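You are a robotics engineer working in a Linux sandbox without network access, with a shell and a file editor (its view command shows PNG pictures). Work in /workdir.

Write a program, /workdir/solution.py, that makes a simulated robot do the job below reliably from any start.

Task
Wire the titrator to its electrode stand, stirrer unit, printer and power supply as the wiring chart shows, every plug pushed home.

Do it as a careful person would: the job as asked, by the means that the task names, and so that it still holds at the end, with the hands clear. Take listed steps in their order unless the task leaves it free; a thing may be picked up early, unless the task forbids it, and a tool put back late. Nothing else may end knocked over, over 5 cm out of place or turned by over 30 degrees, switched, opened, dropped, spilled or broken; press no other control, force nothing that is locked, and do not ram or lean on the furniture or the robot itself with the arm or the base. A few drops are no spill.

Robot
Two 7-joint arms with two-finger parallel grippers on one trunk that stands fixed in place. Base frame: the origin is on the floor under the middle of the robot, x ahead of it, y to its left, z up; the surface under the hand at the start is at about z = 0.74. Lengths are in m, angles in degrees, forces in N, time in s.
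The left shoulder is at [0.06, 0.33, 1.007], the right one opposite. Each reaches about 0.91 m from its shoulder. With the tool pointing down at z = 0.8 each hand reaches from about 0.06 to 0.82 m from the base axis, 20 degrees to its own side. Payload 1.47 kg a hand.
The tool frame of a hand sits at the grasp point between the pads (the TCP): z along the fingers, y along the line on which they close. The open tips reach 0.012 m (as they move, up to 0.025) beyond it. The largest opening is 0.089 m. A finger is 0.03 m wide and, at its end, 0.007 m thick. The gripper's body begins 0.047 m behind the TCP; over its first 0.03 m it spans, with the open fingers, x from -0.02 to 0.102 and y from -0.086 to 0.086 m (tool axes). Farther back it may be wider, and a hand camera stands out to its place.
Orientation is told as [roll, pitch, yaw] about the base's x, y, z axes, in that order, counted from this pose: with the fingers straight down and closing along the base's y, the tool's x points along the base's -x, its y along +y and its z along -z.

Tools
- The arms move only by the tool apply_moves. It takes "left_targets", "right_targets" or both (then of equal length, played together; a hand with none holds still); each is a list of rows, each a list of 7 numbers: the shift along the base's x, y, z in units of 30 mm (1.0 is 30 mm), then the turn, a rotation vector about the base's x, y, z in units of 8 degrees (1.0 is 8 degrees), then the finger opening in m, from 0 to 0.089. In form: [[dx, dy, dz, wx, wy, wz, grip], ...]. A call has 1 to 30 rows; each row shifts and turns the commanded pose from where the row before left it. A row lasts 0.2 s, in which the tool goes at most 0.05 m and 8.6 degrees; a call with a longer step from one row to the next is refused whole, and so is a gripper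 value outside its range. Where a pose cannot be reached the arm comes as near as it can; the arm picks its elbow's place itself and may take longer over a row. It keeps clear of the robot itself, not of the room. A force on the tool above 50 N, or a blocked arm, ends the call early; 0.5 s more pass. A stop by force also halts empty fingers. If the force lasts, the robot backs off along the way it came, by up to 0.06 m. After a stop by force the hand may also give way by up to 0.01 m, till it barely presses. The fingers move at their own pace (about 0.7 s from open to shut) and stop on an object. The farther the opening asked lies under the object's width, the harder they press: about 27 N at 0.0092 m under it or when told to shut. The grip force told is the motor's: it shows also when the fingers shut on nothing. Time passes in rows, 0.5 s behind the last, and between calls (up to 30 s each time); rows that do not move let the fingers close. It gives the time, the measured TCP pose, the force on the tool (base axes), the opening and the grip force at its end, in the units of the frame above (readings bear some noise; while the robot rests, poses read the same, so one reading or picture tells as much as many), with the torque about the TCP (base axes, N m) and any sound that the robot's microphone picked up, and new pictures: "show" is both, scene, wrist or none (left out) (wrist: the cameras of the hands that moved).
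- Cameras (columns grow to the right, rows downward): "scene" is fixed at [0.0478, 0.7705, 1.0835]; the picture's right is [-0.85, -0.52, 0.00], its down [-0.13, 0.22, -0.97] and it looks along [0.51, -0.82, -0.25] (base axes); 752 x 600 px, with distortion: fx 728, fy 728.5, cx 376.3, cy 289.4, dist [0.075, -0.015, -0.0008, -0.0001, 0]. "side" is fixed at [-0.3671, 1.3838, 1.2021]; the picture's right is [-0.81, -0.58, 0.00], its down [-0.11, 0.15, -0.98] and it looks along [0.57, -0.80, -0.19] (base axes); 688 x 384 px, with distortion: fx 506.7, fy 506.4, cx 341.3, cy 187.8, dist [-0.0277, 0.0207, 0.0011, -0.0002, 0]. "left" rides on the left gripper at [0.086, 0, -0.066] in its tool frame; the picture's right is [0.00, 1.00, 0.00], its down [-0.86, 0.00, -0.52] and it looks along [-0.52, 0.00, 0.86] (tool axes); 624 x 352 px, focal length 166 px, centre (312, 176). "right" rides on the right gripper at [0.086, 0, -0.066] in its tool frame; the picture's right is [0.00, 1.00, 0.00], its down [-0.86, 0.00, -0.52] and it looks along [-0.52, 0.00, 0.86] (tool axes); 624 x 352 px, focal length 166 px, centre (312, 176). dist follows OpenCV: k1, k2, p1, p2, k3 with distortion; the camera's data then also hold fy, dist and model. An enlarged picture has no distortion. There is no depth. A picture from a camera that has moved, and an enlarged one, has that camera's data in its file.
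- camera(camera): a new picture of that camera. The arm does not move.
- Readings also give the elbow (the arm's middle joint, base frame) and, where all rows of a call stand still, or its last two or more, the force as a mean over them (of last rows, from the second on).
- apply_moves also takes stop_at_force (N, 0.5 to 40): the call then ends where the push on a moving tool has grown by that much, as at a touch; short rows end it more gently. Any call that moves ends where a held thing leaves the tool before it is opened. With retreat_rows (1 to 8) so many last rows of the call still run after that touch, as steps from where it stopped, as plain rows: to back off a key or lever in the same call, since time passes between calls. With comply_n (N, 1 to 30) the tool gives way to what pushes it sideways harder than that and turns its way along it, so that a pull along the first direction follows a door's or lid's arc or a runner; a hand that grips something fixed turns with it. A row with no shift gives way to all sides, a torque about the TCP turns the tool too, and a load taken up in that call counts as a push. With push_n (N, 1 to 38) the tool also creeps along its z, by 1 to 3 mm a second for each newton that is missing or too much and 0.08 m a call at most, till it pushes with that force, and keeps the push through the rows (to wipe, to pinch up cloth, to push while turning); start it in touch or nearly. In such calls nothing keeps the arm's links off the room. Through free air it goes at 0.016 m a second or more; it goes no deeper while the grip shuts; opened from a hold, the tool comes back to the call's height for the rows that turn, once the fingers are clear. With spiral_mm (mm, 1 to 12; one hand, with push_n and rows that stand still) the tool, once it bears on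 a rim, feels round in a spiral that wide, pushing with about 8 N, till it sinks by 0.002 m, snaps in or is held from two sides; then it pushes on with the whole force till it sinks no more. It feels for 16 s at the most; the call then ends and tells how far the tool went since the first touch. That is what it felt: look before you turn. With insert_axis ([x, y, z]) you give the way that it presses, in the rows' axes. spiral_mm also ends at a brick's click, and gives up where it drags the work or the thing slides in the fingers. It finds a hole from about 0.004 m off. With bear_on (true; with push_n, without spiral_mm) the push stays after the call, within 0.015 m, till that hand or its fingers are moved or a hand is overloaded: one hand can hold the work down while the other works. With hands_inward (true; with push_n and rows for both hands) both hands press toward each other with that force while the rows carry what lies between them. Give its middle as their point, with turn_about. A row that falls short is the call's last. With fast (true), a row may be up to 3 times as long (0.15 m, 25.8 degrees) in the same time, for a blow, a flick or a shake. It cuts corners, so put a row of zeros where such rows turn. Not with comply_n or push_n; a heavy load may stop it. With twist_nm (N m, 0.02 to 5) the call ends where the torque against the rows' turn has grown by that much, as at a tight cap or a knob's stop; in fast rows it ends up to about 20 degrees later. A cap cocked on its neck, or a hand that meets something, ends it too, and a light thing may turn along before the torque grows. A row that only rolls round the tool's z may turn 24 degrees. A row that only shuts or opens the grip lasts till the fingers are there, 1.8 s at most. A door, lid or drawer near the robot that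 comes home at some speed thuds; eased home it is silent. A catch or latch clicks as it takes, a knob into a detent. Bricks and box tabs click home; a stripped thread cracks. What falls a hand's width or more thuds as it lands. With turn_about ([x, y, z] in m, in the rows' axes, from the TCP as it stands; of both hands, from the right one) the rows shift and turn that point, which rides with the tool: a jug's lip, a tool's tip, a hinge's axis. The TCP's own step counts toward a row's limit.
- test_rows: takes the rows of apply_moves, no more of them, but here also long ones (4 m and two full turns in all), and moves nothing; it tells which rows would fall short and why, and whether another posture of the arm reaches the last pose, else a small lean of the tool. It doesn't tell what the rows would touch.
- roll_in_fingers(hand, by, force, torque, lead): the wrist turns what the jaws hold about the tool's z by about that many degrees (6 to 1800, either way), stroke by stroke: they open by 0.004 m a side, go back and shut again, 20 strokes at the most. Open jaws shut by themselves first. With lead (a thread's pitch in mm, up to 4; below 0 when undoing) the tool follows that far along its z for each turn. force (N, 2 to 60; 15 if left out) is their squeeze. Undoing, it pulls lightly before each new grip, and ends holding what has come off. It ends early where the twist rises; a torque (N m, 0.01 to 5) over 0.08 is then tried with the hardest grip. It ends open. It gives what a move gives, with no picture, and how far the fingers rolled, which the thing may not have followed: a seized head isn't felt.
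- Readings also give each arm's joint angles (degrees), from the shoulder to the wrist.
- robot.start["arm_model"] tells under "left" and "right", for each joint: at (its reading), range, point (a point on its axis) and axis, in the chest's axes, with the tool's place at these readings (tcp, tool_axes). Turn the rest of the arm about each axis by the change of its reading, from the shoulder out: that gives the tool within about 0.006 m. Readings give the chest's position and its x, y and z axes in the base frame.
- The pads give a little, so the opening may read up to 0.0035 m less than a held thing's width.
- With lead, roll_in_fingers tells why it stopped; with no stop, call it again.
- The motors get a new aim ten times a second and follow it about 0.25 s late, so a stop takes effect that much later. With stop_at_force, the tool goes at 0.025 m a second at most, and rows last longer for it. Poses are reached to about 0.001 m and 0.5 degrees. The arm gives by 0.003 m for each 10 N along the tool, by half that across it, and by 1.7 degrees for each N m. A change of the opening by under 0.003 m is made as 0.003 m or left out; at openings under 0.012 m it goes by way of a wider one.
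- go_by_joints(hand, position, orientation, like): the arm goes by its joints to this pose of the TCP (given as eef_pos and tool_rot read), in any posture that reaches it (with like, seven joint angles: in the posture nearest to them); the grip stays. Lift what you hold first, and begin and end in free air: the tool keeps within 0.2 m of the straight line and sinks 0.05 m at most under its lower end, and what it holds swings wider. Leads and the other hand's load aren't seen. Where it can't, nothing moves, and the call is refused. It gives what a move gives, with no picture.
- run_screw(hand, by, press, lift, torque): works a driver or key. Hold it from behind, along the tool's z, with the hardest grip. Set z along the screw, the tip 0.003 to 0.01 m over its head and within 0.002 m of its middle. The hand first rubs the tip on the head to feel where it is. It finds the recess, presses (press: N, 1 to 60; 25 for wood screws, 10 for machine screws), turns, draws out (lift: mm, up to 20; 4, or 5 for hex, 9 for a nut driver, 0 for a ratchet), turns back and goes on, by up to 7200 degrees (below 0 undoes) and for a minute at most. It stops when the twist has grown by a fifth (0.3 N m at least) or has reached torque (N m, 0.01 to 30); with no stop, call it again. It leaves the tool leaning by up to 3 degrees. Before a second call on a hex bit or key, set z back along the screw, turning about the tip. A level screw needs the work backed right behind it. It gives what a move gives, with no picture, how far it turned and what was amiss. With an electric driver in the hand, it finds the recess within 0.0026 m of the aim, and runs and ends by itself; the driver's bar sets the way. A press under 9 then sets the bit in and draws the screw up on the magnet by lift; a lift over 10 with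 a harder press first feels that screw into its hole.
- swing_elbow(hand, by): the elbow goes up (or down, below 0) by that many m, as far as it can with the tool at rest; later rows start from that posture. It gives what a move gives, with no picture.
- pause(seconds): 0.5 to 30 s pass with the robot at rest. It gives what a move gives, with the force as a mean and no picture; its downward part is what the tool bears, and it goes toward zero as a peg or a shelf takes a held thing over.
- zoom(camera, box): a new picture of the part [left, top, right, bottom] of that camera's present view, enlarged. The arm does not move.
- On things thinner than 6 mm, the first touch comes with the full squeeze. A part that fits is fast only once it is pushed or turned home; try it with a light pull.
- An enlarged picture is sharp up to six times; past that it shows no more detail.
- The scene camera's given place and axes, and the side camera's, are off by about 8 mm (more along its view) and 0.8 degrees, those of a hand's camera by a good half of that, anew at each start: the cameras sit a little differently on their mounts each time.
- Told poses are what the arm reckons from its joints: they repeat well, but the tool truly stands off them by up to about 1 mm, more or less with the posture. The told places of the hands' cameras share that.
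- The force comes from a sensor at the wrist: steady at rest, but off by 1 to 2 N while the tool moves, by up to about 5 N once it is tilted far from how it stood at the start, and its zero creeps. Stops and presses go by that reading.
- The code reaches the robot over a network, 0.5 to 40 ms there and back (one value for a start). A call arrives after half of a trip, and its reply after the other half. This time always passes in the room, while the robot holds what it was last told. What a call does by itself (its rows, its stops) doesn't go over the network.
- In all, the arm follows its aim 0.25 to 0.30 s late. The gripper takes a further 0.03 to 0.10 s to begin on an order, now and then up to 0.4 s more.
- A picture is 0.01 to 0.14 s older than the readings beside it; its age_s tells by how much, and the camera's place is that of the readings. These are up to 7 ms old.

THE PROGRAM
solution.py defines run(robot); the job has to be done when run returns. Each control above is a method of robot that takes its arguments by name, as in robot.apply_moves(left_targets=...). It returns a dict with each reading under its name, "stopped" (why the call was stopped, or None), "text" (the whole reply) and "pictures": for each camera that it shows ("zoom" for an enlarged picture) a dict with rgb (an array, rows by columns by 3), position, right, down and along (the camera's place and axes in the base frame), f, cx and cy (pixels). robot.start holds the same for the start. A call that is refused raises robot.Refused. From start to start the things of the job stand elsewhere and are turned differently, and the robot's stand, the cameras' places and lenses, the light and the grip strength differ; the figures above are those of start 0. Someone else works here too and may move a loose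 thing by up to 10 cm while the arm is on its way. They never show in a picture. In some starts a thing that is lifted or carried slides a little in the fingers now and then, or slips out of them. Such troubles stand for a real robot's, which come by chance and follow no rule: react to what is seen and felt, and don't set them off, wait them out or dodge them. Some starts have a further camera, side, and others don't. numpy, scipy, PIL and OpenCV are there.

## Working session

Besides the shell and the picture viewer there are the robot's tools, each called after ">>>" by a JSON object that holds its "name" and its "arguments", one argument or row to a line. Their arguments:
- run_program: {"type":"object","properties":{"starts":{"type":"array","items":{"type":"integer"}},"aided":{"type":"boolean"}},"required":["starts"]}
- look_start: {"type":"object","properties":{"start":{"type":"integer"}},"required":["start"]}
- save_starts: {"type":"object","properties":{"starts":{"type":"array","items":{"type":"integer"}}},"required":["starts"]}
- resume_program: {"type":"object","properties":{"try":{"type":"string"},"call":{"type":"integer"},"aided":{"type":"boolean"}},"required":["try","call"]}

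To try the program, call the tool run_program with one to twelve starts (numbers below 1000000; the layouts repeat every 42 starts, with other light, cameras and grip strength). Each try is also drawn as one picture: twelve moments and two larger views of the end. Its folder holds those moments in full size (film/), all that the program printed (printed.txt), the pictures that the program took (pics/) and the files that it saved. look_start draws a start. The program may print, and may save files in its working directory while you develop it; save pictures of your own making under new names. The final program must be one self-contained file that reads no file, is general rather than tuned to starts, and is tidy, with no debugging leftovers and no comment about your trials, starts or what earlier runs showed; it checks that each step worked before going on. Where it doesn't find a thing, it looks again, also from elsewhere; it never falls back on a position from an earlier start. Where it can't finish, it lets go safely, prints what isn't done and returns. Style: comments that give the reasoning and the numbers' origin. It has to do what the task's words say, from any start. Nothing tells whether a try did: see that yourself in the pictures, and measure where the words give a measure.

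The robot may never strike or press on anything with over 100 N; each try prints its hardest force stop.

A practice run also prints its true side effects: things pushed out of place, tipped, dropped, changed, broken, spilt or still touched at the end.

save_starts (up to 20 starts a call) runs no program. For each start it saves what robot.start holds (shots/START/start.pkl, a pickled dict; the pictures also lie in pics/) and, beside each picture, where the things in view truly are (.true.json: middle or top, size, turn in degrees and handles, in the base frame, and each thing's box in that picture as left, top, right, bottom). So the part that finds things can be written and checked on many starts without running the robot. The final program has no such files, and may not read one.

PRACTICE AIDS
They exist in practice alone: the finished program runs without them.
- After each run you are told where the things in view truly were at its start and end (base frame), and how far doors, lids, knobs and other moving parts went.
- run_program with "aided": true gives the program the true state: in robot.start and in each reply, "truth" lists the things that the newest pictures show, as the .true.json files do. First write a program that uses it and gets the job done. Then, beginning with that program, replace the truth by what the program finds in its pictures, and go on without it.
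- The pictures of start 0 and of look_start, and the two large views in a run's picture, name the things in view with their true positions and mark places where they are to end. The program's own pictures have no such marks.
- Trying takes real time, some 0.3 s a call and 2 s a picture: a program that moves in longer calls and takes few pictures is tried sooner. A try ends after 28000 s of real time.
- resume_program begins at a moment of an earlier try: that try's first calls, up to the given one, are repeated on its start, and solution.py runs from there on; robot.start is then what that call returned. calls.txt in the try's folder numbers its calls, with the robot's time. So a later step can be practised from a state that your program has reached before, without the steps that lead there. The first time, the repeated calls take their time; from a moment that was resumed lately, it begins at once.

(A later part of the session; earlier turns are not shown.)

```bash
cd /workdir && cat dev/p3_job.py
```

```text
# ---------------------------------------------------------------- the order of the work

Socket = namedtuple("Socket", "colour unit index")
SOCKETS = [Socket(colour, name, index) for colour, (unit, port) in CHART.items()
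           for name, index in ((unit, 0), ("titrator", [p.name for p in UNITS["titrator"].ports].index(port)))]
CORD = 0.43  # a cord's length

# A plug on the bench: its pose, the points of its cord as far as that could be
# followed, and the leads that the cord meets at each.
Loose = namedtuple("Loose", "pose cord meets")


def partner(socket):
    return next(other for other in SOCKETS if other.colour == socket.colour and other != socket)


# ---------------------------------------------------------------- getting at a plug

# The hand on a plug, in the plug's frame. The fingers' links stay 7 mm behind
# the plug's shoulder, and their ends 2 mm over the bench.
GRIP = Pose([-0.011, 0, 0.0205])
LINKS = np.array([0.019, 0, 0.034])  # the links' foremost point, in the hand's frame
FINGERS = 0.025  # how far the fingers' ends reach below the hand
OVER_CORDS = 0.0025  # this much higher, the fingers clear a cord that lies flat
OVER_PLUGS = 0.0125  # and this much, a plug

# Where the fingers come down, from their place on the plug, and how far open. They
# then slide into place, and so push aside any cord that lies across the plug.
Entry = namedtuple("Entry", "ahead left opening")
ENTRIES = [Entry(ahead * MM, left * MM, opening) for opening in (AJAR, NARROW)
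           for ahead, left in ((0, 0), (-12, 0), (-24, 0), (-36, 0), (-48, 0), (12, 0), (24, 0), (36, 0),
                               (0, 32), (0, -32))]


def under_fingers(points, pose, opening, spare=0.003):
    """How many of the points lie under or between the fingers (30 by 7 mm) of a hand at that pose."""
    away = np.abs(pose.inverse()(points))
    return np.sum((away[:, 0] < 0.015 + spare) & (away[:, 1] < opening / 2 + 0.007 + spare))


class Hemmed(Trouble):
    """The fingers cannot get at a plug where it lies."""


class Misplaced(Trouble):
    """A unit does not stand where it was thought to."""


# ---------------------------------------------------------------- the job

STIFFNESS = 2500  # N/m at a held plug: bending and tilting, the arm gives 0.4 mm for each N
PUSH_LIMIT = 38  # N: plugs take up to 30, and rub in their ports
TUG_LIMIT = 5  # N: a seated plug comes out at 8
REACH = 0.85  # from the base's axis to a port: the hand's 0.82 and a plug
BENCH_DEPTH = 0.27  # from the titrator to just short of the bench's front edge
CARRY_HEIGHT = 0.11  # takes a plug and the fingers over the top of every housing
PLUG_SPACING = 0.042  # leaves room for a finger between two plugs


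class Job:
    def __init__(self, robot):
        self.left, self.right = self.hands = Hand(robot, "left"), Hand(robot, "right")
        self.mishaps = (Trouble, robot.Refused)
        self.faces = {}  # where each unit's face was last seen
        self.loose = {}  # for each empty socket, where its plug was last seen
        self.leads = {}  # for each colour, points of the bench on which that lead was last seen
        self.done = set()
        self.failures = Counter()
        self.entries_tried = {socket: Counter() for socket in SOCKETS}  # since its plug was last moved
        self.pinches_tried = Counter()
        self.found_tilted = Counter()
        self.missed = Counter()
        self.untwistings = 0
        self.unplugged = set()
        self.mistaken = []  # places that looked like a plug only from afar

    def port(self, socket):
        """A port's pose, level: where a plug's shoulder ends up."""
        pose = port_pose(socket.unit, self.faces[socket.unit], socket.index)
        return level(pose.p, pose.heading)

    def seat(self, socket):
        return self.port(socket).moved([-BODY[0] * MM, 0, 0])

    def hands_for(self, socket):
        """Both hands; first the one on the side of the titrator where this lead's unit stands."""
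        on_left = self.faces[CHART[socket.colour][0]].p[1] > self.faces["titrator"].p[1]
        return self.hands if on_left else self.hands[::-1]

    def take_turn(self, hand, inward=False):
        (self.right if hand is self.left else self.left).park()
        if hand.parked or hand.turns_inward != inward:
            hand.wind(inward)

    def hand_for(self, socket, pose, *later):
        """Makes ready a hand whose wrist can turn to that pose on the bench, and that reaches the later ones."""
        for inward in (False, True):
            for hand in self.hands_for(socket):
                way = hand.outward * (-1 if inward else 1)
                # Wound inward, an arm is at ease only on its own side; else it reaches well across.
                if pose.heading * way > -80 and pose.p[1] * hand.outward > (0.15 if inward else -0.25):
                    hand.park()
                    self.take_turn(hand, inward)
                    # The whole way is tried, as it decides where the elbow ends up; and 5 degrees to spare.
                    if hand.reaches(hand.overlooking(pose.p), pose.raised(0.15), pose,
                                    pose.moved(turn=[0, 0, -5 * way]), *later):
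                        return hand
        raise Hemmed(f"the {socket.colour} plug is out of reach")

    def room_before(self, point):
        """How far a point lies in front of the unit that is nearest to it sideways, and that unit."""
        local = {name: face.inverse()(point) for name, face in self.faces.items()}
        nearest = min(local, key=lambda name: abs(local[name][1]) - UNITS[name].width * MM / 2)
        return -local[nearest][0], UNITS[nearest]

    def on_open_bench(self, point):
        # Nearer to a unit than 12 mm is its shadow.
        return 0.012 < self.room_before(point)[0] and self.faces["titrator"].p[0] - point[0] < BENCH_DEPTH

    def spots(self, near, reach):
        """Places for a plug's axis, well clear of units and bench edge, up to `reach` left and right of a point."""
        return np.array([[self.faces["titrator"].p[0] - before, near[1] + aside, BENCH + BODY[2] * MM]
                         for before in np.arange(0.09, 0.205, 0.01) for aside in np.arange(-reach, reach + MM, 0.01)])

    def free_spot(self, socket, spots, wanted):
        """For a socket's plug, the one of these places that is near the wanted one and clear of other leads."""
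        taken = np.vstack([self.other_end(socket)(np.outer(np.arange(-0.06, 0.03, 0.01), [1, 0, 0])),
                           *(points for colour, points in self.leads.items() if colour != socket.colour)])
        body = np.outer([-0.02, 0, 0.02], [1, 0, 0])
        room = np.array([length(taken[:, None] - spot - body).min(initial=0.03) for spot in spots])
        taut = np.maximum(length(spots - self.other_end(socket).p) - (CORD - 0.1), 0)
        return spots[np.argmax(room - taut - 0.25 * length(spots - wanted))]

    def other_end(self, socket):
        """The pose of the plug at the other end of this socket's lead."""
        other = partner(socket)
        return self.loose[other].pose if other in self.loose else self.seat(other)

    def cord_side(self, socket):
        """1 if the cord leads to the left from this socket, else -1."""
        return np.copysign(1, self.other_end(socket).p[1] - self.port(socket).p[1])

    def clear_of_units(self, pose):
        """Whether the fingers and the gripper's body have room at that pose."""
        outline = along_lines([((16, -24, -24), (16, 24, -24), 3), ((-16, -24, -24), (-16, 24, -24), 3),
                               ((19, -30, 10), (19, 30, 10), 3), ((-19, -30, 10), (-19, 30, 10), 3),
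                               ((20, -66, 47), (20, 66, 47), 9), ((-20, -66, 47), (-20, 66, 47), 2),
                               ((-102, -35, 47), (-102, 35, 47), 3)])[0]
        for point in pose(outline):
            room, unit = self.room_before(point)
            if room < 0.004 and point[2] < BENCH + (unit.height + 3) * MM:
                return False
        return True

    # ------------------------------------------------------------ looking round

    def survey(self, wanted):
        """Looks along the bench for the wanted units, wherever none is yet thought to stand."""
        sightings = []
        for x, y, z in ((0.38, 0.17, 0.92), (0.33, 0.3, 0.94), (0.43, 0.1, 0.95)):
            for hand in self.hands:
                self.take_turn(hand)
                if not hand.calibrated:
                    hand.calibrate()
                hand.opening = WIDE
                hand.move(level([x, y * hand.outward, z], 0).moved(turn=[0, -35, 0]))
                for aside in (0, 0.3):
                    spot = level([x + 0.19, (y + aside) * hand.outward, BENCH + PORT_HEIGHT * MM], 0)
                    sightings += search_faces(hand.look(spot.p, 2), list(UNITS), spot, 0.16, 0.25, 27)
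            found = name_faces(s for s in in_one_row(sightings) if s.name in wanted and length(s.pose.p[:2]) < REACH
                               and not any(overlap(s, *known) for known in self.faces.items()))
            dbg("survey", *[x for n, s in found.items() for x in (n[:3], s.score, s.pose)])
            # A face in plain view scores 0.65 and more, a chance match up to 0.55.
            if sum(sighting.score > 0.6 for sighting in found.values()) == len(wanted):
                break
        self.faces.update((name, sighting.pose) for name, sighting in found.items())
        if len(self.faces) < len(UNITS):
            raise Trouble("not found: " + ", ".join(set(UNITS) - set(self.faces)))

    def plugs_in(self, view, colour, masks, middle, reach):
        """The plugs of a colour that lie within `reach` of a point, as (score, pose), best first."""
        size = int(2 * reach / MM)
        return find_plugs(view, colour, masks, middle[:2] - reach, (size, size), self.on_open_bench)

    def follow(self, view, colour, masks, pose):
        cord = trace_cord(view, colour, masks, pose, 45)
        meets = leads_along(view, colour, masks, cord)
        # Beyond the bench, the dark floor looks like the black lead.
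        return Loose(pose, cord, [met if self.on_open_bench(point) else set() for point, met in zip(cord, meets)])

    def look_for_plugs(self, shift):
        """Each hand looks down on its half of the bench, for the plugs of the empty sockets."""
        middle = self.faces["titrator"].p
        found = {colour: [] for colour in CHART}
        self.leads = {colour: np.zeros((0, 3)) for colour in CHART}
        for hand in sorted(self.hands, key=lambda hand: hand.parked):
            hand.opening = AJAR
            if hand.turns_inward:
                hand.wind(False)
            hand.move(level([middle[0] - 0.13 + shift[0], middle[1] + (0.2 + shift[1]) * hand.outward, 1.0], 0))
            # The upper part of the picture, short of the fingers, shows the bench from the front edge to the units.
            view = hand.look(hand.pose([-0.12, 0, -0.26]), 1.7)
            masks = colour_masks(view)
            for colour in CHART:
                points = view.on_plane(np.argwhere(masks[colour] > 0.5)[::5, ::-1], BENCH)
                self.leads[colour] = np.vstack([self.leads[colour], points[middle[0] - points[:, 0] < BENCH_DEPTH]])
                for score, pose in self.plugs_in(view, colour, masks, view.hand.p, 0.4):
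                    # Of two pictures of a plug, the one that sees it more from above counts.
                    score -= 0.2 * max(abs(pose.p[1] - view.camera.p[1]) - 0.2, 0) / 0.15
                    score -= 0.15 * sum(c == colour and length(pose.p - p) < 0.015 for c, p in self.mistaken)
                    found[colour].append((score, self.follow(view, colour, masks, pose)))
        before, self.loose = self.loose, {}
        for colour, candidates in found.items():
            plugs = []
            for score, plug in sorted(candidates, key=lambda candidate: -candidate[0]):
                if score > 0.45 and all(length(plug.pose.p - other.pose.p) > 0.02 for other in plugs):
                    plugs.append(plug)
            dbg("  plugs", colour, *[x for s, p in sorted(candidates, key=lambda c: -c[0])[:4] if s > 0.4 for x in (s, p.pose, len(p.cord))])
            empty = sorted((s for s in SOCKETS if s.colour == colour and s not in self.done),
                           key=lambda s: self.port(s).p[1])
            plugs = plugs[:len(empty)]
            if len(plugs) == 1:
                empty.sort(key=lambda s: length((before[s].pose if s in before else self.port(s)).p - plugs[0].pose.p))
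            # The left plug goes to the left socket: crossed over, the stiff cord stands up in a loop.
            leftward = rotation([0, 0, 90]) @ sum((plug.pose.R[:, 0] for plug in plugs), np.array([0.5, 0, 0]))
            self.loose.update(zip(empty, sorted(plugs, key=lambda plug: plug.pose.p @ leftward)))

    def look_down_on(self, hand, point, zoom):
        """A picture from straight above a point, and its colour masks."""
        hand.opening = AJAR
        hand.move(hand.overlooking(point))
        view = hand.look(point, zoom)
        return view, colour_masks(view)

    def viewpoint(self, socket, side):
        """The hand's pose for a look at a port: above and before it, and to its left if `side` is 1."""
        return self.port(socket).moved([-0.08, 0.055 * side, 0.09], [0, -30, 0])

    def find_face(self, hand, socket, side, move):
        """Finds a socket's unit anew, from that side or else the other; gives the view."""
        name = socket.unit
        for pose in (self.viewpoint(socket, side), self.viewpoint(socket, -side)):
            move(pose)
            face = self.faces[name]
            # The second, wider search is for a unit that someone has moved.
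            for zoom, names, reach, turn in ((2.2 if name == "titrator" else 3, [name], 0.03, 12),
                                             (1.4, list(UNITS), 0.12, 30)):
                view = hand.look(face.p, zoom)
                # Faces look alike when plugs hide their print, but none stands in another's place.
                sightings = [s for s in search_faces(view, names, face, reach, reach, turn)
                             if not any(overlap(s, other, self.faces[other]) for other in UNITS if other != s.name)]
                sighting = name_faces(sightings).get(name)
                if sighting:
                    pose, quality = fit_face(view, name, sighting.pose)
                    dbg("  face", name, sighting.score, "fit", face.inverse() @ pose, quality)
                    if quality > 0.7:
                        self.faces[name] = pose
                        return view
        raise Misplaced(f"the {name} is not to be seen")

    # ------------------------------------------------------------ freeing a plug

    def uppermost(self, pair):
        """For each place where two plugs' cords cross, from the plugs on, the socket of the upper one."""
        def inner_crossings(cords):
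            return crossings(*(cord[:28] for cord in cords))  # farther on is the loop's other end
< truncated lines 269-462 >
...our} plug is not squarely in the fingers")
        dbg("  width", hand.width * 1e3, Pose((hand.pose.inverse() @ plug).p * [1, 0, 1]))
        self.entries_tried[socket].clear()
        hold = Pose((hand.pose.inverse() @ plug).p * [1, 0, 1])
        if entry.ahead < 0 or nose_covered:
            # Backward along the bench first: that takes the plug's nose out from under the cord.
            self.carry(hand, hand.pose.moved([-0.04, 0, 0.004]))
        return hold

    def carry(self, hand, *targets):
        """Moves with a plug in the hand, and stops if its cord catches or it meets something."""
        for target in targets:
            # A cord that slips off the fingers ends a call, too, with the plug still held.
            while not hand.move(target, step=0.012, stop_at_force=TUG_LIMIT) and hand.holding:
                if "left the tool" not in hand.reply["stopped"]:
                    raise Trouble("the plug or its cord caught on something")
            if not hand.holding:
                raise Trouble("the plug slipped out of the fingers")
            hand.check_at(target)

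    def lay_down(self, hand, hold, pose):
        """Brings the held plug to that pose on the bench, over whatever lies between."""
        target = pose @ hold.inverse()
        dbg("  lay down", pose)
        height = max(hand.pose.p[2], target.p[2] + 0.07)
        hand.move(Pose([*hand.pose.p[:2], height], hand.pose.R), step=0.012, stop_at_force=TUG_LIMIT)
        hand.move(Pose([*target.p[:2], height], target.R), step=0.012, stop_at_force=TUG_LIMIT)
        # Let go of just over the bench, a plug on its side is turned flat by its twisted cord.
        above = 0.015 if hand.on_its_side else 0
        hand.move(Pose([*hand.pose.p[:2], target.p[2] + above], hand.pose.R), step=0.008, stop_at_force=TUG_LIMIT)
        hand.set_opening(0.036)  # swung round by its cord, the plug wedges in less than its diagonal

    def put_aside(self, hand, socket, hold):
        """Lays the held plug before its socket, where it can be taken properly."""
        # The nearer its other end, the less the stiff cord swings the plug round; so nearer each time.
        wanted = self.seat(socket)([-0.1, 0.04 * self.cord_side(socket) * min(self.failures[socket] + 1, 3), 0])
        self.lay_down(hand, hold, Pose(self.free_spot(socket, self.spots(hand.pose(hold.p), 0.08), wanted)))

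    def let_go(self, hand):
        if hand.opening < NARROW:
            hand.set_opening(NARROW)
        hand.move(hand.pose.raised(0.05), step=0.012, stop_at_force=TUG_LIMIT)
        hand.move(Pose([*hand.pose.p[:2], max(hand.pose.p[2], 0.92)], hand.pose.R))

    # ------------------------------------------------------------ plugging in

    def aim(self, socket, hold, depth):
        """The hand's pose with the plug's tip that deep in its port (before it, if below 0)."""
        reach = (BODY[0] + TIPS[socket.colour].length) * MM
        return self.port(socket).moved([depth - reach, 0, 0]) @ hold.inverse()

    def tip(self, hand, socket, hold):
        """Where the tip's end is, in the port's frame."""
        reach = (BODY[0] + TIPS[socket.colour].length) * MM
        return (self.port(socket).inverse() @ hand.pose @ hold)([reach, 0, 0])

    def check_hold(self, view, socket, hold, slack):
        """The held plug's pose in the hand as a picture shows it, if the plug can be pushed in so."""
        hold, quality = fit_held(view, socket.colour, hold, slack)
        dbg("  hold", view.opening * 1e3, hold, quality)
        # The links have to stay behind the plug's shoulder, and a third of its body between the fingers.
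        if quality < 0.45 or hold.inverse()(LINKS)[0] > (BODY[0] - 0.5) * MM or hold.p[0] > 0.02:
            raise Trouble(f"the {socket.colour} plug has slid in the fingers")
        # A large pitch is measured up to 4 degrees short, which can jam the tip. If it won't get less, it is risked.
        if abs(hold.R[2, 0]) > np.sin(np.radians(5)):
            self.found_tilted[socket] += 1
            if self.found_tilted[socket] % 4 in (1, 2):
                raise Trouble(f"the {socket.colour} plug is tilted in the fingers")
        return hold

    def line_up(self, hand, socket, hold):
        """Sees plug and port in one picture, so that the camera's errors cancel; gives the hold and if that worked."""
        colour, name = socket.colour, socket.unit
        # A little too low, the tip leaves the hole in view.
        self.carry(hand, self.aim(socket, hold, -0.025).raised(0.02), self.aim(socket, hold, -0.014).raised(-0.004))
        view = hand.look(hand.pose(hold([BODY[0] * MM, 0, 0])), 3.2)
        # Carried, a plug keeps its place between the fingers, but its cord may pull its tail down.
        hold = self.check_hold(view, socket, hold, (0.5 * MM, 0.5 * MM, 4))
        guess = self.port(socket)
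        place, quality = fit_port(view, colour, guess, view.hand @ hold)
        dbg("  lineup face", Pose(guess.inverse()(place)), quality)
        if quality > 0.4:
            self.faces[name] = level(self.faces[name].p + place - guess.p, guess.heading)
        return hold, quality > 0.4

    def push_home(self, hand, socket, hold):
        """Pushes the plug into its port; tells whether it snapped in."""
        for _ in range(3):
            hand.move(self.aim(socket, hold, -0.004), step=0.004, stop_at_force=TUG_LIMIT)
            if length(self.tip(hand, socket, hold)[1:]) < 0.5 * MM:
                break
        if not hand.is_at(self.aim(socket, hold, -0.004), 0.0025):
            return False
        axes, zero, upright = self.port(socket).R, hand.force, self.aim(socket, hold, 0)
        tip = TIPS[socket.colour].length * MM
        hand.nudge(axes @ [0.004 + tip, 0, 0], stop_at_force=2.5)
        dbg("  touch", self.tip(hand, socket, hold) * 1e3, (hand.force - zero) @ axes)
        told, push, rise = hand.pose, 0, 0
        # A light unit slides first, till the rail behind the units holds it.
        while not hand.heard("snap") and hand.holding and push < PUSH_LIMIT and self.tip(hand, socket, hold)[0] < 0.16:
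            # The bent arm strays and tilts, so each step also yields sideways and rights the hand.
            across = np.clip(0.6 * ((hand.force - zero) @ axes)[1:] / STIFFNESS, -1.5 * MM, 1.5 * MM)
            shift = axes @ [0.004 if rise < 1.5 and push < 25 else 0.002, *across]
            turn = np.clip(0.7 * turn_between(hand.pose, upright), -1, 1)
            told = Pose(told.p + shift, rotation(turn) @ told.R) if hand.nudge(shift, turn) else hand.pose
            dbg("    push", self.tip(hand, socket, hold) * 1e3, (hand.force - zero) @ axes, "SNAP" * hand.heard("snap"))
            rise = -(hand.force - zero) @ axes[:, 0] - push
            push += rise
        snapped = hand.heard("snap")
        # Told to be where it is, the arm unbends without moving the plug.
        hand.nudge(hand.pose.p - told.p, turn_between(told, hand.pose))
        dbg("    eased", self.tip(hand, socket, hold) * 1e3, (hand.force - zero) @ axes)
        # Home, the tip reckons 2.5 mm deeper than it is long.
        slid = self.tip(hand, socket, hold)[0] - (tip + 0.0025 if snapped else 0)
        dbg("  pushed", snapped, push, "slid", slid * 1e3)
        self.faces[socket.unit] = self.faces[socket.unit].moved([max(slid, 0), 0, 0])
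        return snapped

    def plug_in(self, hand, socket, hold):
        """Plugs in what the hand has just taken; failing that, lays it where it can be taken properly."""
        colour = socket.colour
        side = self.cord_side(socket)  # from there, the plug and the fingers hide the least of the face
        try:
            if hand.on_its_side and len(TIPS[colour].section) == 2:  # a round tip goes in either way
                raise Trouble(f"the {colour} plug lies on its side")
            if not hand.reaches(hand.pose.raised(CARRY_HEIGHT), self.viewpoint(socket, side),
                                self.aim(socket, hold, -0.025), self.aim(socket, hold, 0.03)):
                raise Trouble(f"the {colour} plug has to be taken anew")
            self.carry(hand, hand.pose.raised(CARRY_HEIGHT))
            hold = self.check_hold(hand.look(hand.pose(hold.p), 4), socket, hold, (4 * MM, 1 * MM, 3))
            for _ in range(2):
                self.find_face(hand, socket, side, lambda pose: self.carry(hand, pose))
                hold, seen = self.line_up(hand, socket, hold)
                if seen and self.push_home(hand, socket, hold):
                    self.done.add(socket)
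                    return
                hand.move(Pose(hand.pose.p - 0.03 * self.port(socket).R[:, 0], hand.pose.R), step=0.004)
                self.carry(hand, hand.pose.raised(0.03))
                if seen:  # a push that misses turns the plug in the fingers
                    break
            raise Trouble(f"the {colour} plug does not go home")
        finally:
            if hand.holding and socket not in self.done:
                self.put_aside(hand, socket, hold)

    def take(self, socket, goal=None):
        """Takes a socket's plug off the bench and plugs it in, or lays it at the goal."""
        plug = self.loose[socket]
        dbg("CONNECT", socket, plug.pose, "failures", self.failures[socket], "wound", self.entangled(socket, plug, self.done), "goal", goal)
        try:
            # The crossing may be a harmless one, so it is given up on after a few tugs.
            wound = self.entangled(socket, plug, self.done) and self.failures[socket] % 6 < 4
            if wound or sum(self.entries_tried[socket].values()) >= 2:
                raise Hemmed(f"the {socket.colour} plug lies badly")
            hand = self.hand_for(socket, plug.pose @ GRIP, *([(goal @ GRIP).raised(0.07)] if goal else []))
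            try:
                hold = self.grasp(hand, socket)
                if goal:
                    self.lay_down(hand, hold, goal)
                else:
                    self.plug_in(hand, socket, hold)
            finally:
                self.let_go(hand)
        except Hemmed:
            self.draw_free(socket)
            raise

    def next_socket(self):
        """The leads go in as the task and the chart list them, the power supply's last."""
        def rank(socket):
            failures, other = self.failures[socket], partner(socket)
            hindered = socket not in self.loose or self.entangled(socket, self.loose[socket], self.done) > 0
            # Carried past its partner, a plug lays the cord across that one and twists it.
            passes = np.sign(self.port(socket).p[1] - self.port(other).p[1]) * (self.other_end(socket).p - self.port(socket).p)[1]
            # A plug that keeps failing waits for its partner, and at last for the other leads: that may free it.
            return failures // 9, list(CHART).index(socket.colour), failures // 3, hindered, passes

        return min((socket for socket in SOCKETS if socket not in self.done), key=rank)

    # ------------------------------------------------------------ checking

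    def unplug(self, hand, socket, out):
        """Pulls out a plug that stands so far out of its seat. It is plugged in anew, as only the snap is proof."""
        self.unplugged.add(socket)
        grip = self.seat(socket).moved([-out, 0, 0]) @ GRIP
        hand.opening = NARROW
        hand.move(grip.moved([-0.02, 0, 0.07]))
        hand.check_at(grip.moved([-0.02, 0, 0.07]))
        try:
            if hand.move(grip.raised(0.04), grip, step=0.005, stop_at_force=3) and hand.shut_on_plug():
                hand.move(grip.moved([-0.03, 0, 0]), step=0.004, stop_at_force=20)
                dbg("  pulled", hand.width * 1e3, grip.inverse() @ hand.pose, hand.heard("pop"))
                # Such a plug is askew in the fingers, too; taken off the bench it is level.
                self.put_aside(hand, socket, GRIP.inverse())
        finally:
            self.let_go(hand)

    def inspect(self, socket):
        """Makes sure that a socket's plug is home; one that stands part way out is pulled out."""
        hand = self.hands_for(socket)[0]
        self.take_turn(hand)
        self.done.discard(socket)
        # Flush plugs measure up to 0.5 mm out, those short of their catch 3.5 mm and more.
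        # Between lie those that a tug at the cord has set askew: they get one more try.
        limit = 2.7 * MM if socket in self.unplugged else 1.2 * MM
        gaps = []
        for side in (0.5, -0.5, 1):
            hand.opening = WIDE
            view = self.find_face(hand, socket, side, hand.move)
            out, quality = fit_seated(view, socket.colour, self.seat(socket))
            dbg("  inspect", socket, out * 1e3, quality)
            if quality > 0.4 and out < limit:
                self.done.add(socket)
                return
            if quality > 0.3:
                gaps.append(out)
        if len(gaps) >= 2:
            self.unplug(hand, socket, np.median(gaps))
        else:
            self.missed[socket] += 1
            if self.missed[socket] > 2:  # meanwhile, the bench has been searched from two more places
                self.retrieve(hand, socket)
        raise Trouble(f"the {socket.colour} plug is not home")

    def attempt(self, step, socket, *more):
        """Does a step for a socket; where that fails, a later round starts afresh."""
        try:
            step(socket, *more)
        except self.mishaps as trouble:
            dbg("TROUBLE", trouble)
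            self.failures[socket] += 1
            if isinstance(trouble, Misplaced):
                self.survey([socket.unit])

    def work(self):
        self.survey(list(UNITS))
        shifts = itertools.cycle([(-0.03, 0.12), (0.04, -0.06), (-0.06, 0.04)])
        shift = (0, 0)
        for _ in range(48):  # a round for each of the eight plugs, and plenty for mishaps
            self.look_for_plugs(shift)
            socket = self.next_socket()
            if socket in self.loose:
                shift = (0, 0)
                self.attempt(self.take, *(self.untwisting_move() or [socket]))
            else:  # a plug that is missing is looked for in its socket, and from elsewhere
                shift = next(shifts)
                self.attempt(self.inspect, socket)
            if len(self.done) == len(SOCKETS):
                for socket in sorted(SOCKETS, key=lambda s: (self.hands_for(s)[0].side, self.port(s).p[1])):
                    self.attempt(self.inspect, socket)
                if len(self.done) == len(SOCKETS):
                    return


def run(robot):
    job = Job(robot)
    try:
        job.work()
    except job.mishaps as trouble:
        print("Stopped:", trouble)
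    for hand in job.hands:
        with suppress(robot.Refused):
            hand.park()
    for socket in SOCKETS:
        if socket not in job.done:
            print(f"Not done: the {socket.colour} lead is not plugged into the {socket.unit}.")
```

```bash
cd /workdir && sed -n 262,470p dev/p3_job.py
```

```text
    # ------------------------------------------------------------ freeing a plug

    def uppermost(self, pair):
        """For each place where two plugs' cords cross, from the plugs on, the socket of the upper one."""
        def inner_crossings(cords):
            return crossings(*(cord[:28] for cord in cords))  # farther on is the loop's other end

        plugs = [self.loose[socket] for socket in pair]
        places = inner_crossings(plug.cord for plug in plugs)
        if not places:
            return []
        hand = self.hands_for(pair[0])[0]
        self.take_turn(hand)
        # The picture reaches 0.09 m toward the robot from its aim, and 0.14 m away.
        nearest = min((plugs[0].cord[int(place[0])] for place in places), key=lambda point: point[0])
        view, masks = self.look_down_on(hand, 0.7 * nearest + 0.15 * (plugs[0].pose.p + plugs[1].pose.p), 2.3)
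        cords = [trace_cord(view, socket.colour, masks, plug.pose, 28) for socket, plug in zip(pair, plugs)]
        k = int(pair[0].colour == "black")  # a gap shows best in a bright cord
        return [pair[1 - k if passes_under(view, masks[pair[k].colour], cords[k], place[k]) else k]
                for place in inner_crossings(cords)]

    def untwisting_move(self):
        """The next move toward parting two linked leads, as a socket and a pose for its plug, or None.

        Leads can lie linked like the rings of a chain, and those of the titrator's opposite sides
        are too short to be plugged in so. Seen from their inner plugs, the cords are twisted
        once round: lifting the plug of the upper cord over the other undoes half of that turn.
        """
        if self.untwistings >= 7 or any(socket.unit == "titrator" for socket in self.done):
            return None
        inner = [socket for socket in self.loose if socket.unit == "titrator"]
        for pair in itertools.product(*([s for s in inner if self.hands_for(s)[0] is hand] for hand in self.hands)):
            uppers = self.uppermost(pair)
            swapped = self.loose[pair[0]].pose.p[1] < self.loose[pair[1]].pose.p[1]
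            dbg("  uppers", *uppers, "swapped", swapped)
            if len(set(uppers[:2])) == 2 or (len(uppers) == 1 and swapped):
                self.untwistings += 1
                socket, lower = uppers[0], pair[pair[0] == uppers[0]]
                passed = self.loose[lower].pose
                way, gap = np.sign(passed.p[1] - self.loose[socket].pose.p[1]), PLUG_SPACING
                # Both plugs will pass beyond the lower one's place, so its lead's other end makes room first.
                if not swapped and partner(lower) in self.loose:
                    if way * (self.other_end(lower).p - passed.p)[1] < 2.5 * PLUG_SPACING:
                        socket, gap = partner(lower), 3 * PLUG_SPACING
                spots = self.spots(passed.p + [0, way * (gap + 0.03), 0], 0.03)
                spot = self.free_spot(socket, spots, passed.p + [0, way * gap, 0])
                return socket, level(spot, np.clip(passed.heading, -25, 25))
        return None

    def entangled(self, socket, plug, among):
        """For how many steps from its plug a cord may be wound round a lead of the titrator's other side.

        Lifted over such a lead, the plug might link the two: it has to be drawn through first.
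        Only the leads count whose titrator end is `among` these sockets.
        """
        others = {s.colour for s in among if s.unit == "titrator" and self.hands_for(s) != self.hands_for(socket)}
        steps = [k + 1 for k, met in enumerate(plug.meets[:25]) if met & others]
        return max(steps, default=0) if socket.unit == "titrator" else 0

    def choose_pinch(self, hand, socket):
        """Where to pinch a plug's cord, just past any tangle, and where to draw it: two poses of the hand."""
        colour, plug = socket.colour, self.loose[socket]
        middle = plug.cord[min(self.entangled(socket, plug, SOCKETS) + 5, len(plug.cord) - 1)]
        view, masks = self.look_down_on(hand, middle, 2)
        plug = self.follow(view, colour, masks, plug.pose)
        wound = self.entangled(socket, plug, SOCKETS)
        clutter = clutter_round(view, colour, masks, plug.pose, plug.cord[:wound + 18])
        pinches = []
        for k in range(2, min(wound + 15, len(plug.cord) - 1)):
            # Of the two headings along the cord, the one that the wrist turns to.
            heading = ((heading_of(plug.cord[k + 1] - plug.cord[k - 1]) * hand.outward + 30) % 180 - 30) * hand.outward
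            pose = level([*plug.cord[k, :2], BENCH + FINGERS], heading)
            if self.clear_of_units(pose) and self.on_open_bench(pose.p):
                cost = (under_fingers(clutter.all, pose, NARROW) + 4 * k + 500 * (k < wound + 2)
                        + 60 * self.pinches_tried[socket, k // 3])
                pinches.append((cost, k, pose))
        if not pinches:
            raise Trouble(f"the {colour} cord is not to be got at")
        cost, k, pose = min(pinches)
        self.pinches_tried[socket, k // 3] += 1
        # Far enough for the plug (50 mm long) to pass the tangle; not so far that the cord pulls at its other end.
        spots = self.spots(pose.p, 0.24)
        short = np.abs(length(spots - plug.cord[wound if wound < k else 0]) - k * CORD_STEP - 0.07)
        taut = np.maximum(length(spots - self.other_end(socket)([-0.06, 0, 0])) - (CORD - k * CORD_STEP - 0.06), 0)
        # The plug trails some 0.04 m behind, and the gripper's body needs up to 0.1 m round it.
        cramped = np.maximum(spots[:, 0] - (self.faces["titrator"].p[0] - 0.14), 0)
        goal = spots[np.argmin(short + 5 * taut + 0.4 * cramped + 0.4 * length(spots - pose.p))]
        dbg("DRAW", hand.side, socket, plug.pose, "wound", wound, "at", k, "cost", cost, pose, "to", goal * 1e3)
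        return pose, Pose([*goal[:2], pose.p[2]], pose.R)

    def draw_free(self, socket):
        """Pinches a plug's cord where that lies free, and draws the plug away by it."""
        hand = self.hands_for(socket)[0]
        hand.park()
        self.take_turn(hand)
        self.entries_tried[socket].clear()
        pinch, goal = self.choose_pinch(hand, socket)
        hand.opening = NARROW
        hand.move(pinch.raised(0.15))
        hand.check_at(pinch.raised(0.15))
        hand.move(pinch.raised(0.06))
        try:
            if hand.move(pinch.raised(0.004), step=0.005, stop_at_force=3):
                hand.nudge(-0.006 * UP, stop_at_force=3)
            dbg("  down", pinch.inverse() @ hand.pose, bool(hand.reply["stopped"]))
            if hand.is_at(pinch, 0.006):
                hand.set_opening(0)
                dbg("  pinched", hand.width * 1e3)
                hand.move(hand.pose.raised(0.012), goal.raised(0.012), goal.raised(0.004), step=0.012, stop_at_force=3)
                dbg("  drawn", hand.pose, hand.width * 1e3, (hand.reply["stopped"] or "")[:60])
                # Back the way it came: a loop that is stretched round a finger would cling and be torn up with it.
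                hand.set_opening(NARROW)
                hand.move(hand.pose.raised(0.015), pinch.raised(0.04), step=0.012, stop_at_force=3)
        finally:
            self.let_go(hand)

    def retrieve(self, hand, socket):
        """Draws out a plug that is not to be seen, between two units say, by the last of its cord that is."""
        start = self.other_end(socket)
        view, masks = self.look_down_on(hand, start([-0.1, 0, 0]), 1.2)
        cord = view.on_plane(view.project(trace_cord(view, socket.colour, masks, start, 45)), BENCH + BODY[2] * MM)
        cord = [point for point in cord if self.on_open_bench(point)]
        dbg("RETRIEVE", socket, len(cord), cord and cord[-1])
        if len(cord) < 10:
            raise Trouble(f"the {socket.colour} lead is not to be seen")
        as_if = level(cord[-1], heading_of(cord[-1] - cord[-3])).moved([(BODY[0] + SLEEVE[0]) * MM, 0, 0])
        self.loose[socket] = self.follow(view, socket.colour, masks, as_if)
        self.draw_free(socket)

    # ------------------------------------------------------------ taking a plug

    def look_closer(self, hand, socket):
        """A loose plug's pose, and the clutter round it."""
        colour, plug = socket.colour, self.loose[socket].pose
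        view, masks = self.look_down_on(hand, plug.p, 3)
        for score, guess in self.plugs_in(view, colour, masks, plug.p, 0.04):
            if length(guess.p - plug.p) < 0.02:
                seen, quality = fit_lying(view, colour, guess, 2.5)
                dbg("  above", score, plug.inverse() @ seen, quality)
                if score > 0.45 and quality > 0.3 and abs((plug.inverse() @ seen).heading) < 45:
                    return seen, clutter_round(view, colour, masks, seen, trace_cord(view, colour, masks, seen, 8))
        self.mistaken.append((colour, plug.p))
        raise Trouble(f"the {colour} plug is not where it was seen")

    def choose_entry(self, socket, plug, clutter):
        """The way for the fingers to a plug that is least cluttered; one that has failed counts less."""
        def start(entry):
            return plug.moved([entry.ahead, entry.left, 0]) @ GRIP

        def is_open(entry):
            return all(self.clear_of_units(pose) and under_fingers(clutter.solid, pose, entry.opening, 0) < 20
                       for pose in (start(entry), plug @ GRIP))

        def cost(entry):
            # A cord right across the fingers' way counts about 200; the simpler of two free ways wins.
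            return (under_fingers(clutter.all, start(entry), entry.opening) + 70 * self.entries_tried[socket][entry[:2]]
                    + 500 * abs(entry.ahead) + 1500 * abs(entry.left) + 8 * (entry.opening < AJAR))

        entry = min(filter(is_open, ENTRIES), key=cost, default=None)
        dbg("  entry", entry and np.array(entry) * 1e3, entry and under_fingers(clutter.all, start(entry), entry.opening), "direct", under_fingers(clutter.all, plug @ GRIP, AJAR), "solid", under_fingers(clutter.solid, plug @ GRIP, NARROW, 0))
        if entry is None:
            raise Hemmed(f"there is no room beside the {socket.colour} plug")
        self.entries_tried[socket][entry[:2]] += 1
        return entry

    def hover_over(self, hand, colour, plug):
        """From close by, with the fingers just over any hanging cord: the plug's exact pose."""
        for height, step in ((0.15, 0.04), (0.05, 0.02)):
            hand.move((plug @ GRIP).raised(height), step=step)
            hand.check_at((plug @ GRIP).raised(height))
        view = hand.look(plug.p, 3.3)
        seen, quality = fit_lying(view, colour, plug, 7)
        dbg("  hover", plug.inverse() @ seen, quality)
        if quality > 0.5:
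            return seen
        # It may lie tilted or half hidden, and still be there.
        for score, guess in self.plugs_in(view, colour, colour_masks(view), plug.p, 0.04):
            if score > 0.45 and length(guess.p - plug.p) < 0.012:
                return Pose(guess.p, plug.R)
        raise Trouble(f"the {colour} plug has moved")

    def grasp(self, hand, socket):
        """Takes hold of a socket's plug on the bench; gives its pose in the hand."""
        colour = socket.colour
        plug, clutter = self.look_closer(hand, socket)
        entry = self.choose_entry(socket, plug, clutter)
        cluttered = under_fingers(clutter.all, plug @ GRIP, AJAR) > 10
        nose_covered = np.sum(length(clutter.all - plug([0.015, 0, 0])) < 0.016) > 10
        plug = self.hover_over(hand, colour, plug)
        final = (plug @ GRIP).raised(OVER_CORDS * cluttered)
        beside = final.moved([entry.ahead, entry.left, 0])
        hand.opening = entry.opening
        hand.move(beside.raised(0.05))
        sweep = OVER_PLUGS - OVER_CORDS * cluttered if entry.left else 0
        hand.move(beside.raised(sweep), final.raised(sweep), final, step=0.005, stop_at_force=6)
        dbg("  down", final.inverse() @ hand.pose, bool(hand.reply["stopped"]))
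        if not hand.is_at(final, 0.004):
            raise Trouble(f"the fingers met something beside the {colour} plug")
        if not hand.shut_on_plug():
            raise Trouble(f"the {colour} plug is not squarely in the fingers")
        dbg("  width", hand.width * 1e3, Pose((hand.pose.inverse() @ plug).p * [1, 0, 1]))
        self.entries_tried[socket].clear()
        hold = Pose((hand.pose.inverse() @ plug).p * [1, 0, 1])
        if entry.ahead < 0 or nose_covered:
            # Backward along the bench first: that takes the plug's nose out from under the cord.
            self.carry(hand, hand.pose.moved([-0.04, 0, 0.004]))
        return hold
```

```bash
cd /workdir && cat dev/p2_hand.py; ls; ls runs 2>/dev/null | tail -5
```

```text
# ---------------------------------------------------------------- the hands

WIDE = 0.089
AJAR = 0.03  # passes a plug with 7 mm to spare on each side
NARROW = 0.023  # and with 3.5 mm: for tight places

# The wrist's last joint has its stop where the hand points along the forearm. From this
# posture, elbow out, the hand turns a good half turn outward but only 30 to 75 degrees
# inward; with every other joint mirrored it is the other way round.
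POSTURE = np.array([40, -30, -40, 125, -20, 80, -120])
MIRRORED = np.array([-1, 1, -1, 1, -1, 1, -1])


class Trouble(Exception):
    """A step did not work."""


class Hand:
    """One arm with its gripper and camera."""

    def __init__(self, robot, side):
        self.robot, self.side = robot, side
        self.outward = 1 if side == "left" else -1
        self.reply = robot.start
        self.opening = self.width
        self.focal = robot.start["pictures"][side]["f"]
        self.mount = self.pose.inverse() @ camera_pose(robot.start["pictures"][side])
        self.calibrated = False
        self.parked = False
        self.turns_inward = None

    @property
    def pose(self):
        turn = Rotation.from_euler("xyz", self.reply[self.side + "_tool_rot"], degrees=True)
        return Pose(self.reply[self.side + "_eef_pos"], turn.as_matrix())

    @property
    def width(self):
        return self.reply[self.side + "_grip_width"]

    @property
    def holding(self):
        """Whether the fingers are shut on a plug (13 mm at its thinnest), not on a cord or nothing."""
        return self.opening == 0 and self.width > 0.011

    @property
    def on_its_side(self):
        return self.width < (BODY[1] + BODY[2]) * MM

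    @property
    def force(self):
        return np.array(self.reply[self.side + "_force"])

    def rows(self, targets, step, swing=8):
        """Rows along straight lines through the targets, `step` m or `swing` degrees at most each."""
        rows, here = [], self.pose
        for target in targets:
            shift = target.p - here.p
            turn = turn_between(here, target)
            count = int(max(length(shift) / step, length(turn) / swing)) + 1
            rows += [[*map(float, shift / count / 0.03), *map(float, turn / count / 8), self.opening]] * count
            here = target
        return rows

    def play(self, rows, **options):
        """Plays the rows; tells whether they ran to their end."""
        self.parked = False
        for first in range(0, len(rows), 30):
            self.reply = self.robot.apply_moves(**{self.side + "_targets": rows[first:first + 30]}, **options)
            if self.reply["stopped"]:
                return False
        return True

    def still(self, count):
        return [[0.0] * 6 + [self.opening]] * count

    def move(self, *targets, step=0.04, **options):
        return self.play(self.rows(targets, step), **options)

    def reaches(self, *targets):
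        rows = self.rows(targets, step=1, swing=60)
        return "would fall short" not in self.robot.test_rows(**{self.side + "_targets": rows})["text"]

    def nudge(self, shift, turn=(0, 0, 0), **options):
        """A slow step (m; rotation vector, degrees) from where the hand was last told to be."""
        count = int(length(shift) / MM - 0.01) + 1
        row = [*map(float, np.divide(shift, count * 0.03)), *map(float, np.divide(turn, count * 8)), self.opening]
        # The still rows at the end make the force reading a mean at rest.
        return self.play([row] * count + self.still(2), **options)

    def is_at(self, target, within):
        return length(self.pose.p - target.p) < within and length(turn_between(self.pose, target)) < 4

    def check_at(self, target):
        """Rows that fall short of their pose end without a stop, so arrival has to be checked."""
        if not self.is_at(target, 0.008):
            raise Trouble(f"the {self.side} arm does not get where it has to")

    def heard(self, sound):
        return any(line.startswith("heard") and sound in line for line in self.reply["text"].split("\n"))

    def set_opening(self, opening):
        self.opening = opening
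        self.play(self.still(1))

    def shut_on_plug(self):
        """Tells whether the fingers now hold a plug squarely, flat or on its side."""
        sizes = 2 * MM * BODY[1:]
        for size in sizes:
            # Lightly first: squeezed hard together with a cord (4 mm), a plug can shoot out of the fingers.
            self.set_opening(float(size) - MM)
            dbg("  light", self.width * 1e3, self.reply[self.side + "_gripper_force"])
            if self.width > size - 0.4 * MM:
                if self.width < size + 1.3 * MM:
                    self.set_opening(0)
                break
        return self.holding and min(abs(self.width - sizes)) < 0.8 * MM

    def look(self, point, zoom):
        """A picture, enlarged about the point."""
        seen = (self.pose @ self.mount).inverse()(point)
        half = np.round(PICTURE / zoom / 2)
        middle = np.round(np.clip(PICTURE / 2 + self.focal * seen[:2] / seen[2], half, PICTURE - half))
        box = [int(value) for value in (*(middle - half), *(middle + half))]
        picture = self.robot.zoom(camera=self.side, box=box)["pictures"]["zoom"]
        return View(picture, self.pose, self.mount, self.width)

    def overlooking(self, point):
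        """The pose that has the camera straight above a point, where nothing is displaced by its height."""
        return level([point[0] - self.mount.p[0], point[1], 1.0], 0)

    @property
    def berth(self):
        """A pose at the arm's own side, out of the other hand's way and view, well off the wrist's stop."""
        return level([0.33, 0.5 * self.outward, 1.08], 45 * self.outward if self.turns_inward is False else 0)

    def park(self):
        if not self.parked:
            here = self.pose
            # Back as well as up: a stretched arm cannot go straight up.
            self.move(Pose([here.p[0] - 0.04, here.p[1], max(here.p[2], 0.95)], here.R), self.berth)
            self.parked = True
            if not self.is_at(self.berth, 0.03):  # a joint came to its stop on the way
                self.wind(bool(self.turns_inward))

    def wind(self, inward):
        """Takes the posture from which the hand turns far inward, or outward; in use, the elbow sags from it."""
        self.park()
        self.turns_inward = inward
        for _ in range(6):  # the arm's search for a way is a random one, and now and then finds none
            with suppress(self.robot.Refused):
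                self.reply = self.robot.go_by_joints(
                    hand=self.side, position=self.berth.p.tolist(), orientation=[0, 0, float(self.berth.heading)],
                    like=(POSTURE * (MIRRORED if inward else 1)).tolist())
                break
        dbg(self.side, "wound", inward, np.round(self.reply[self.side + "_joint angles"]), self.reply["stopped"] or "")

    def calibrate(self):
        """Finds the camera's true pose from the fingers, open and ajar, before the bench."""
        fits = []
        for x, y in ((0.4, 0.2), (0.45, 0.1), (0.38, 0.35)):  # something dark behind a finger hides its outline
            self.move(level([x, y * self.outward, 0.88], 0))
            views = []
            for opening, zoom in ((WIDE, 2.5), (AJAR, 3)):
                self.set_opening(opening)
                views.append(self.look(self.pose([0, 0, -0.005]), zoom))
            fits.append(calibrate(views))
            if fits[-1][1] > 0.8:
                break
        dbg(self.side, "calibrated", *[round(fit[1], 2) for fit in fits], fmt(self.mount.inverse() @ max(fits, key=lambda fit: fit[1])[0]))
        self.mount, self.calibrated = max(fits, key=lambda fit: fit[1])[0], True
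__pycache__
build.sh
dev
mont.py
pics
runs
shots
show.py
solution.py
start0
tab.py
v
036_start251
036_start252
036_start253
036_start254
036_start255
```

```bash
cd /workdir && grep -n "CONNECT\|TROUBLE\|inspect\|pushed\|DRAW\|RETRIEVE\|pulled\|lay down\|plugs blue" runs/036_start245/dbg.txt | cut -c1-230 | sed -n 1,140p
```

```text
8:[25] plugs blue 0.89 [515.2 -209.2 746.5|0.0 0.0 -10.0] 46 0.84 [509.2 -267.2 746.5|0.0 0.0 -10.0] 46
14:[25] CONNECT red>ele [569.2 22.8 746.5|0.0 0.0 10.0] failures 0 wound 0 goal None
34:[57] pushed True 7.80 slid -0.28
37:[64] plugs blue 0.88 [514.9 -209.0 746.5|0.0 0.0 -10.0] 46 0.83 [508.9 -267.0 746.5|0.0 0.0 -10.0] 46
43:[64] CONNECT red>tit [577.9 3.7 746.5|0.0 0.0 -80.0] failures 0 wound 0 goal None
46:[71] DRAW left red>tit [577.9 3.7 746.5|0.0 0.0 -80.0] wound 0 at 7 cost 28 [532.5 78.0 765.0|0.0 0.0 -28.0] to [502. 148. 746.5]
50:[81] TROUBLE the red plug is out of reach
53:[85] plugs blue 0.87 [514.5 -208.8 746.5|0.0 0.0 -10.0] 46 0.83 [508.5 -266.8 746.5|0.0 0.0 -10.0] 46
59:[85] CONNECT red>tit [551.2 78.8 746.5|0.0 0.0 -80.0] failures 1 wound 0 goal None
62:[92] DRAW left red>tit [551.2 78.8 746.5|0.0 0.0 -80.0] wound 0 at 4 cost 16 [528.8 137.5 765.0|0.0 0.0 144.0] to [512. 207.5 746.5]
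66:[102] TROUBLE the red plug is out of reach
69:[106] plugs blue 0.88 [515.5 -209.8 746.5|0.0 0.0 -10.0] 46 0.83 [508.5 -266.8 746.5|0.0 0.0 -10.0] 46
75:[106] CONNECT red>tit [548.9 158.5 746.5|0.0 0.0 -70.0] failures 2 wound 0 goal None
96:[141] pushed True 8.42 slid -0.22
100:[150] plugs blue 0.87 [514.7 -209.2 746.5|0.0 0.0 -10.0] 46 0.84 [508.7 -266.2 746.5|0.0 0.0 -10.0] 46
102:[150] CONNECT yel>tit [603.7 164.3 746.5|0.0 0.0 30.0] failures 0 wound 0 goal None
121:[179] pushed True 5.78 slid -0.18
124:[186] plugs blue 0.88 [515.3 -209.5 746.5|0.0 0.0 -10.0] 46 0.84 [509.3 -266.5 746.5|0.0 0.0 -10.0] 46
126:[186] CONNECT yel>sti [558.8 236.6 746.5|0.0 0.0 40.0] failures 0 wound 0 goal None
146:[216] pushed True 8.12 slid -1.21
149:[223] plugs blue 0.88 [515.2 -208.9 746.5|0.0 0.0 -10.0] 46 0.83 [509.2 -266.9 746.5|0.0 0.0 -10.0] 46
151:[223] CONNECT blu>tit [515.2 -208.9 746.5|0.0 0.0 -10.0] failures 0 wound 0 goal None
170:[252] pushed True 9.09 slid 0.50
173:[259] plugs blue 0.84 [516.1 -259.9 746.5|0.0 0.0 -60.0] 46
175:[259] CONNECT blu>pri [516.1 -259.9 746.5|0.0 0.0 -60.0] failures 0 wound 0 goal None
195:[290] pushed True 11.20 slid -0.16
198:[297] plugs blue
200:[297] CONNECT bla>pow [596.9 -187.3 746.5|0.0 0.0 30.0] failures 0 wound 0 goal None
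219:[328] pushed True 9.12 slid -0.56
222:[335] plugs blue
224:[335] CONNECT bla>tit [575.0 -140.0 746.5|0.0 0.0 40.0] failures 0 wound 0 goal None
244:[368] pushed True 9.70 slid -0.04
247:[375] inspect yel>tit -1.21 1.00
249:[377] inspect red>tit 0.57 1.00
251:[379] inspect yel>sti -1.05 1.00
253:[381] inspect red>ele -0.76 1.00
256:[385] inspect bla>pow -0.59 0.76
258:[387] inspect blu>pri 1.52 0.43
260:[389] inspect blu>pri 0.88 0.31
262:[391] inspect blu>pri 2.52 0.48
263:[395] TROUBLE the blue plug is not home
265:[397] inspect bla>tit -1.30 0.71
267:[399] inspect blu>tit -0.94 1.00
270:[403] plugs blue
273:[406] inspect blu>pri 3.60 0.70
275:[408] inspect blu>pri 2.92 0.37
277:[410] inspect blu>pri 3.35 0.80
278:[414] TROUBLE the blue plug is not home
281:[418] plugs blue 0.51 [641.4 -329.0 746.5|-0.0 -0.0 -110.0] 19
283:[418] CONNECT blu>pri [641.4 -329.0 746.5|-0.0 -0.0 -110.0] failures 2 wound 0 goal None
285:[426] TROUBLE the blue plug is not where it was seen
288:[430] plugs blue
291:[433] inspect blu>pri 3.37 0.68
293:[435] inspect blu>pri 3.15 0.38
295:[437] inspect blu>pri 3.38 0.79
296:[441] TROUBLE the blue plug is not home
299:[445] plugs blue
302:[448] inspect blu>pri 3.19 0.54
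304:[450] inspect blu>pri 3.32 0.31
306:[452] inspect blu>pri 3.29 0.75
307:[456] TROUBLE the blue plug is not home
310:[460] plugs blue
313:[463] inspect blu>pri 3.58 0.67
315:[465] inspect blu>pri 3.64 0.37
317:[467] inspect blu>pri 3.64 0.74
318:[471] TROUBLE the blue plug is not home
321:[475] plugs blue
324:[478] inspect blu>pri 3.67 0.62
326:[480] inspect blu>pri 3.83 0.35
328:[482] inspect blu>pri 3.88 0.75
329:[486] TROUBLE the blue plug is not home
332:[490] plugs blue
335:[493] inspect blu>pri 4.78 0.45
337:[495] inspect blu>pri 3.81 0.34
339:[497] inspect blu>pri 3.94 0.75
340:[501] TROUBLE the blue plug is not home
343:[505] plugs blue
346:[508] inspect blu>pri 5.08 0.47
348:[510] inspect blu>pri 4.06 0.36
350:[512] inspect blu>pri 4.04 0.74
351:[516] TROUBLE the blue plug is not home
354:[520] plugs blue
357:[523] inspect blu>pri 5.08 0.46
359:[525] inspect blu>pri 4.05 0.37
361:[527] inspect blu>pri 4.18 0.70
362:[531] TROUBLE the blue plug is not home
365:[535] plugs blue
368:[538] inspect blu>pri 4.98 0.43
370:[540] inspect blu>pri 4.23 0.37
372:[542] inspect blu>pri 4.13 0.67
373:[546] TROUBLE the blue plug is not home
376:[550] plugs blue
379:[553] inspect blu>pri 5.50 0.38
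381:[555] inspect blu>pri 4.21 0.32
383:[557] inspect blu>pri 4.20 0.66
384:[561] TROUBLE the blue plug is not home
387:[565] plugs blue
390:[568] inspect blu>pri 5.64 0.39
392:[570] inspect blu>pri 4.49 0.34
394:[572] inspect blu>pri 4.45 0.66
395:[576] TROUBLE the blue plug is not home
398:[580] plugs blue
401:[583] inspect blu>pri 5.50 0.36
403:[585] inspect blu>pri 4.42 0.25
405:[587] inspect blu>pri 4.96 0.49
406:[591] TROUBLE the blue plug is not home
409:[595] plugs blue
412:[598] inspect blu>pri 4.93 0.37
414:[600] inspect blu>pri 4.28 0.22
416:[602] inspect blu>pri 5.87 0.39
417:[606] TROUBLE the blue plug is not home
420:[610] plugs blue
423:[613] inspect blu>pri 5.12 0.31
425:[615] inspect blu>pri 4.58 0.22
427:[617] inspect blu>pri 5.62 0.37
428:[621] TROUBLE the blue plug is not home
431:[625] plugs blue
434:[628] inspect blu>pri 5.64 0.33
436:[630] inspect blu>pri 4.58 0.20
438:[632] inspect blu>pri 5.24 0.40
439:[636] TROUBLE the blue plug is not home
442:[640] plugs blue
445:[643] inspect blu>pri 5.65 0.29
447:[645] inspect blu>pri 4.39 0.19
449:[647] inspect blu>pri 6.37 0.33
450:[647] TROUBLE the blue plug is not home
453:[651] plugs blue
456:[654] inspect blu>pri 5.54 0.32
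458:[656] inspect blu>pri 4.29 0.20
460:[658] inspect blu>pri 6.18 0.32
461:[662] TROUBLE the blue plug is not home
464:[666] plugs blue
467:[669] inspect blu>pri 8.16 0.24
469:[671] inspect blu>pri 8.53 0.15
471:[673] inspect blu>pri 8.23 0.30
472:[673] TROUBLE the blue plug is not home
475:[677] plugs blue
478:[680] inspect blu>pri 7.73 0.24
480:[682] inspect blu>pri 8.03 0.13
482:[684] inspect blu>pri 7.99 0.30
```

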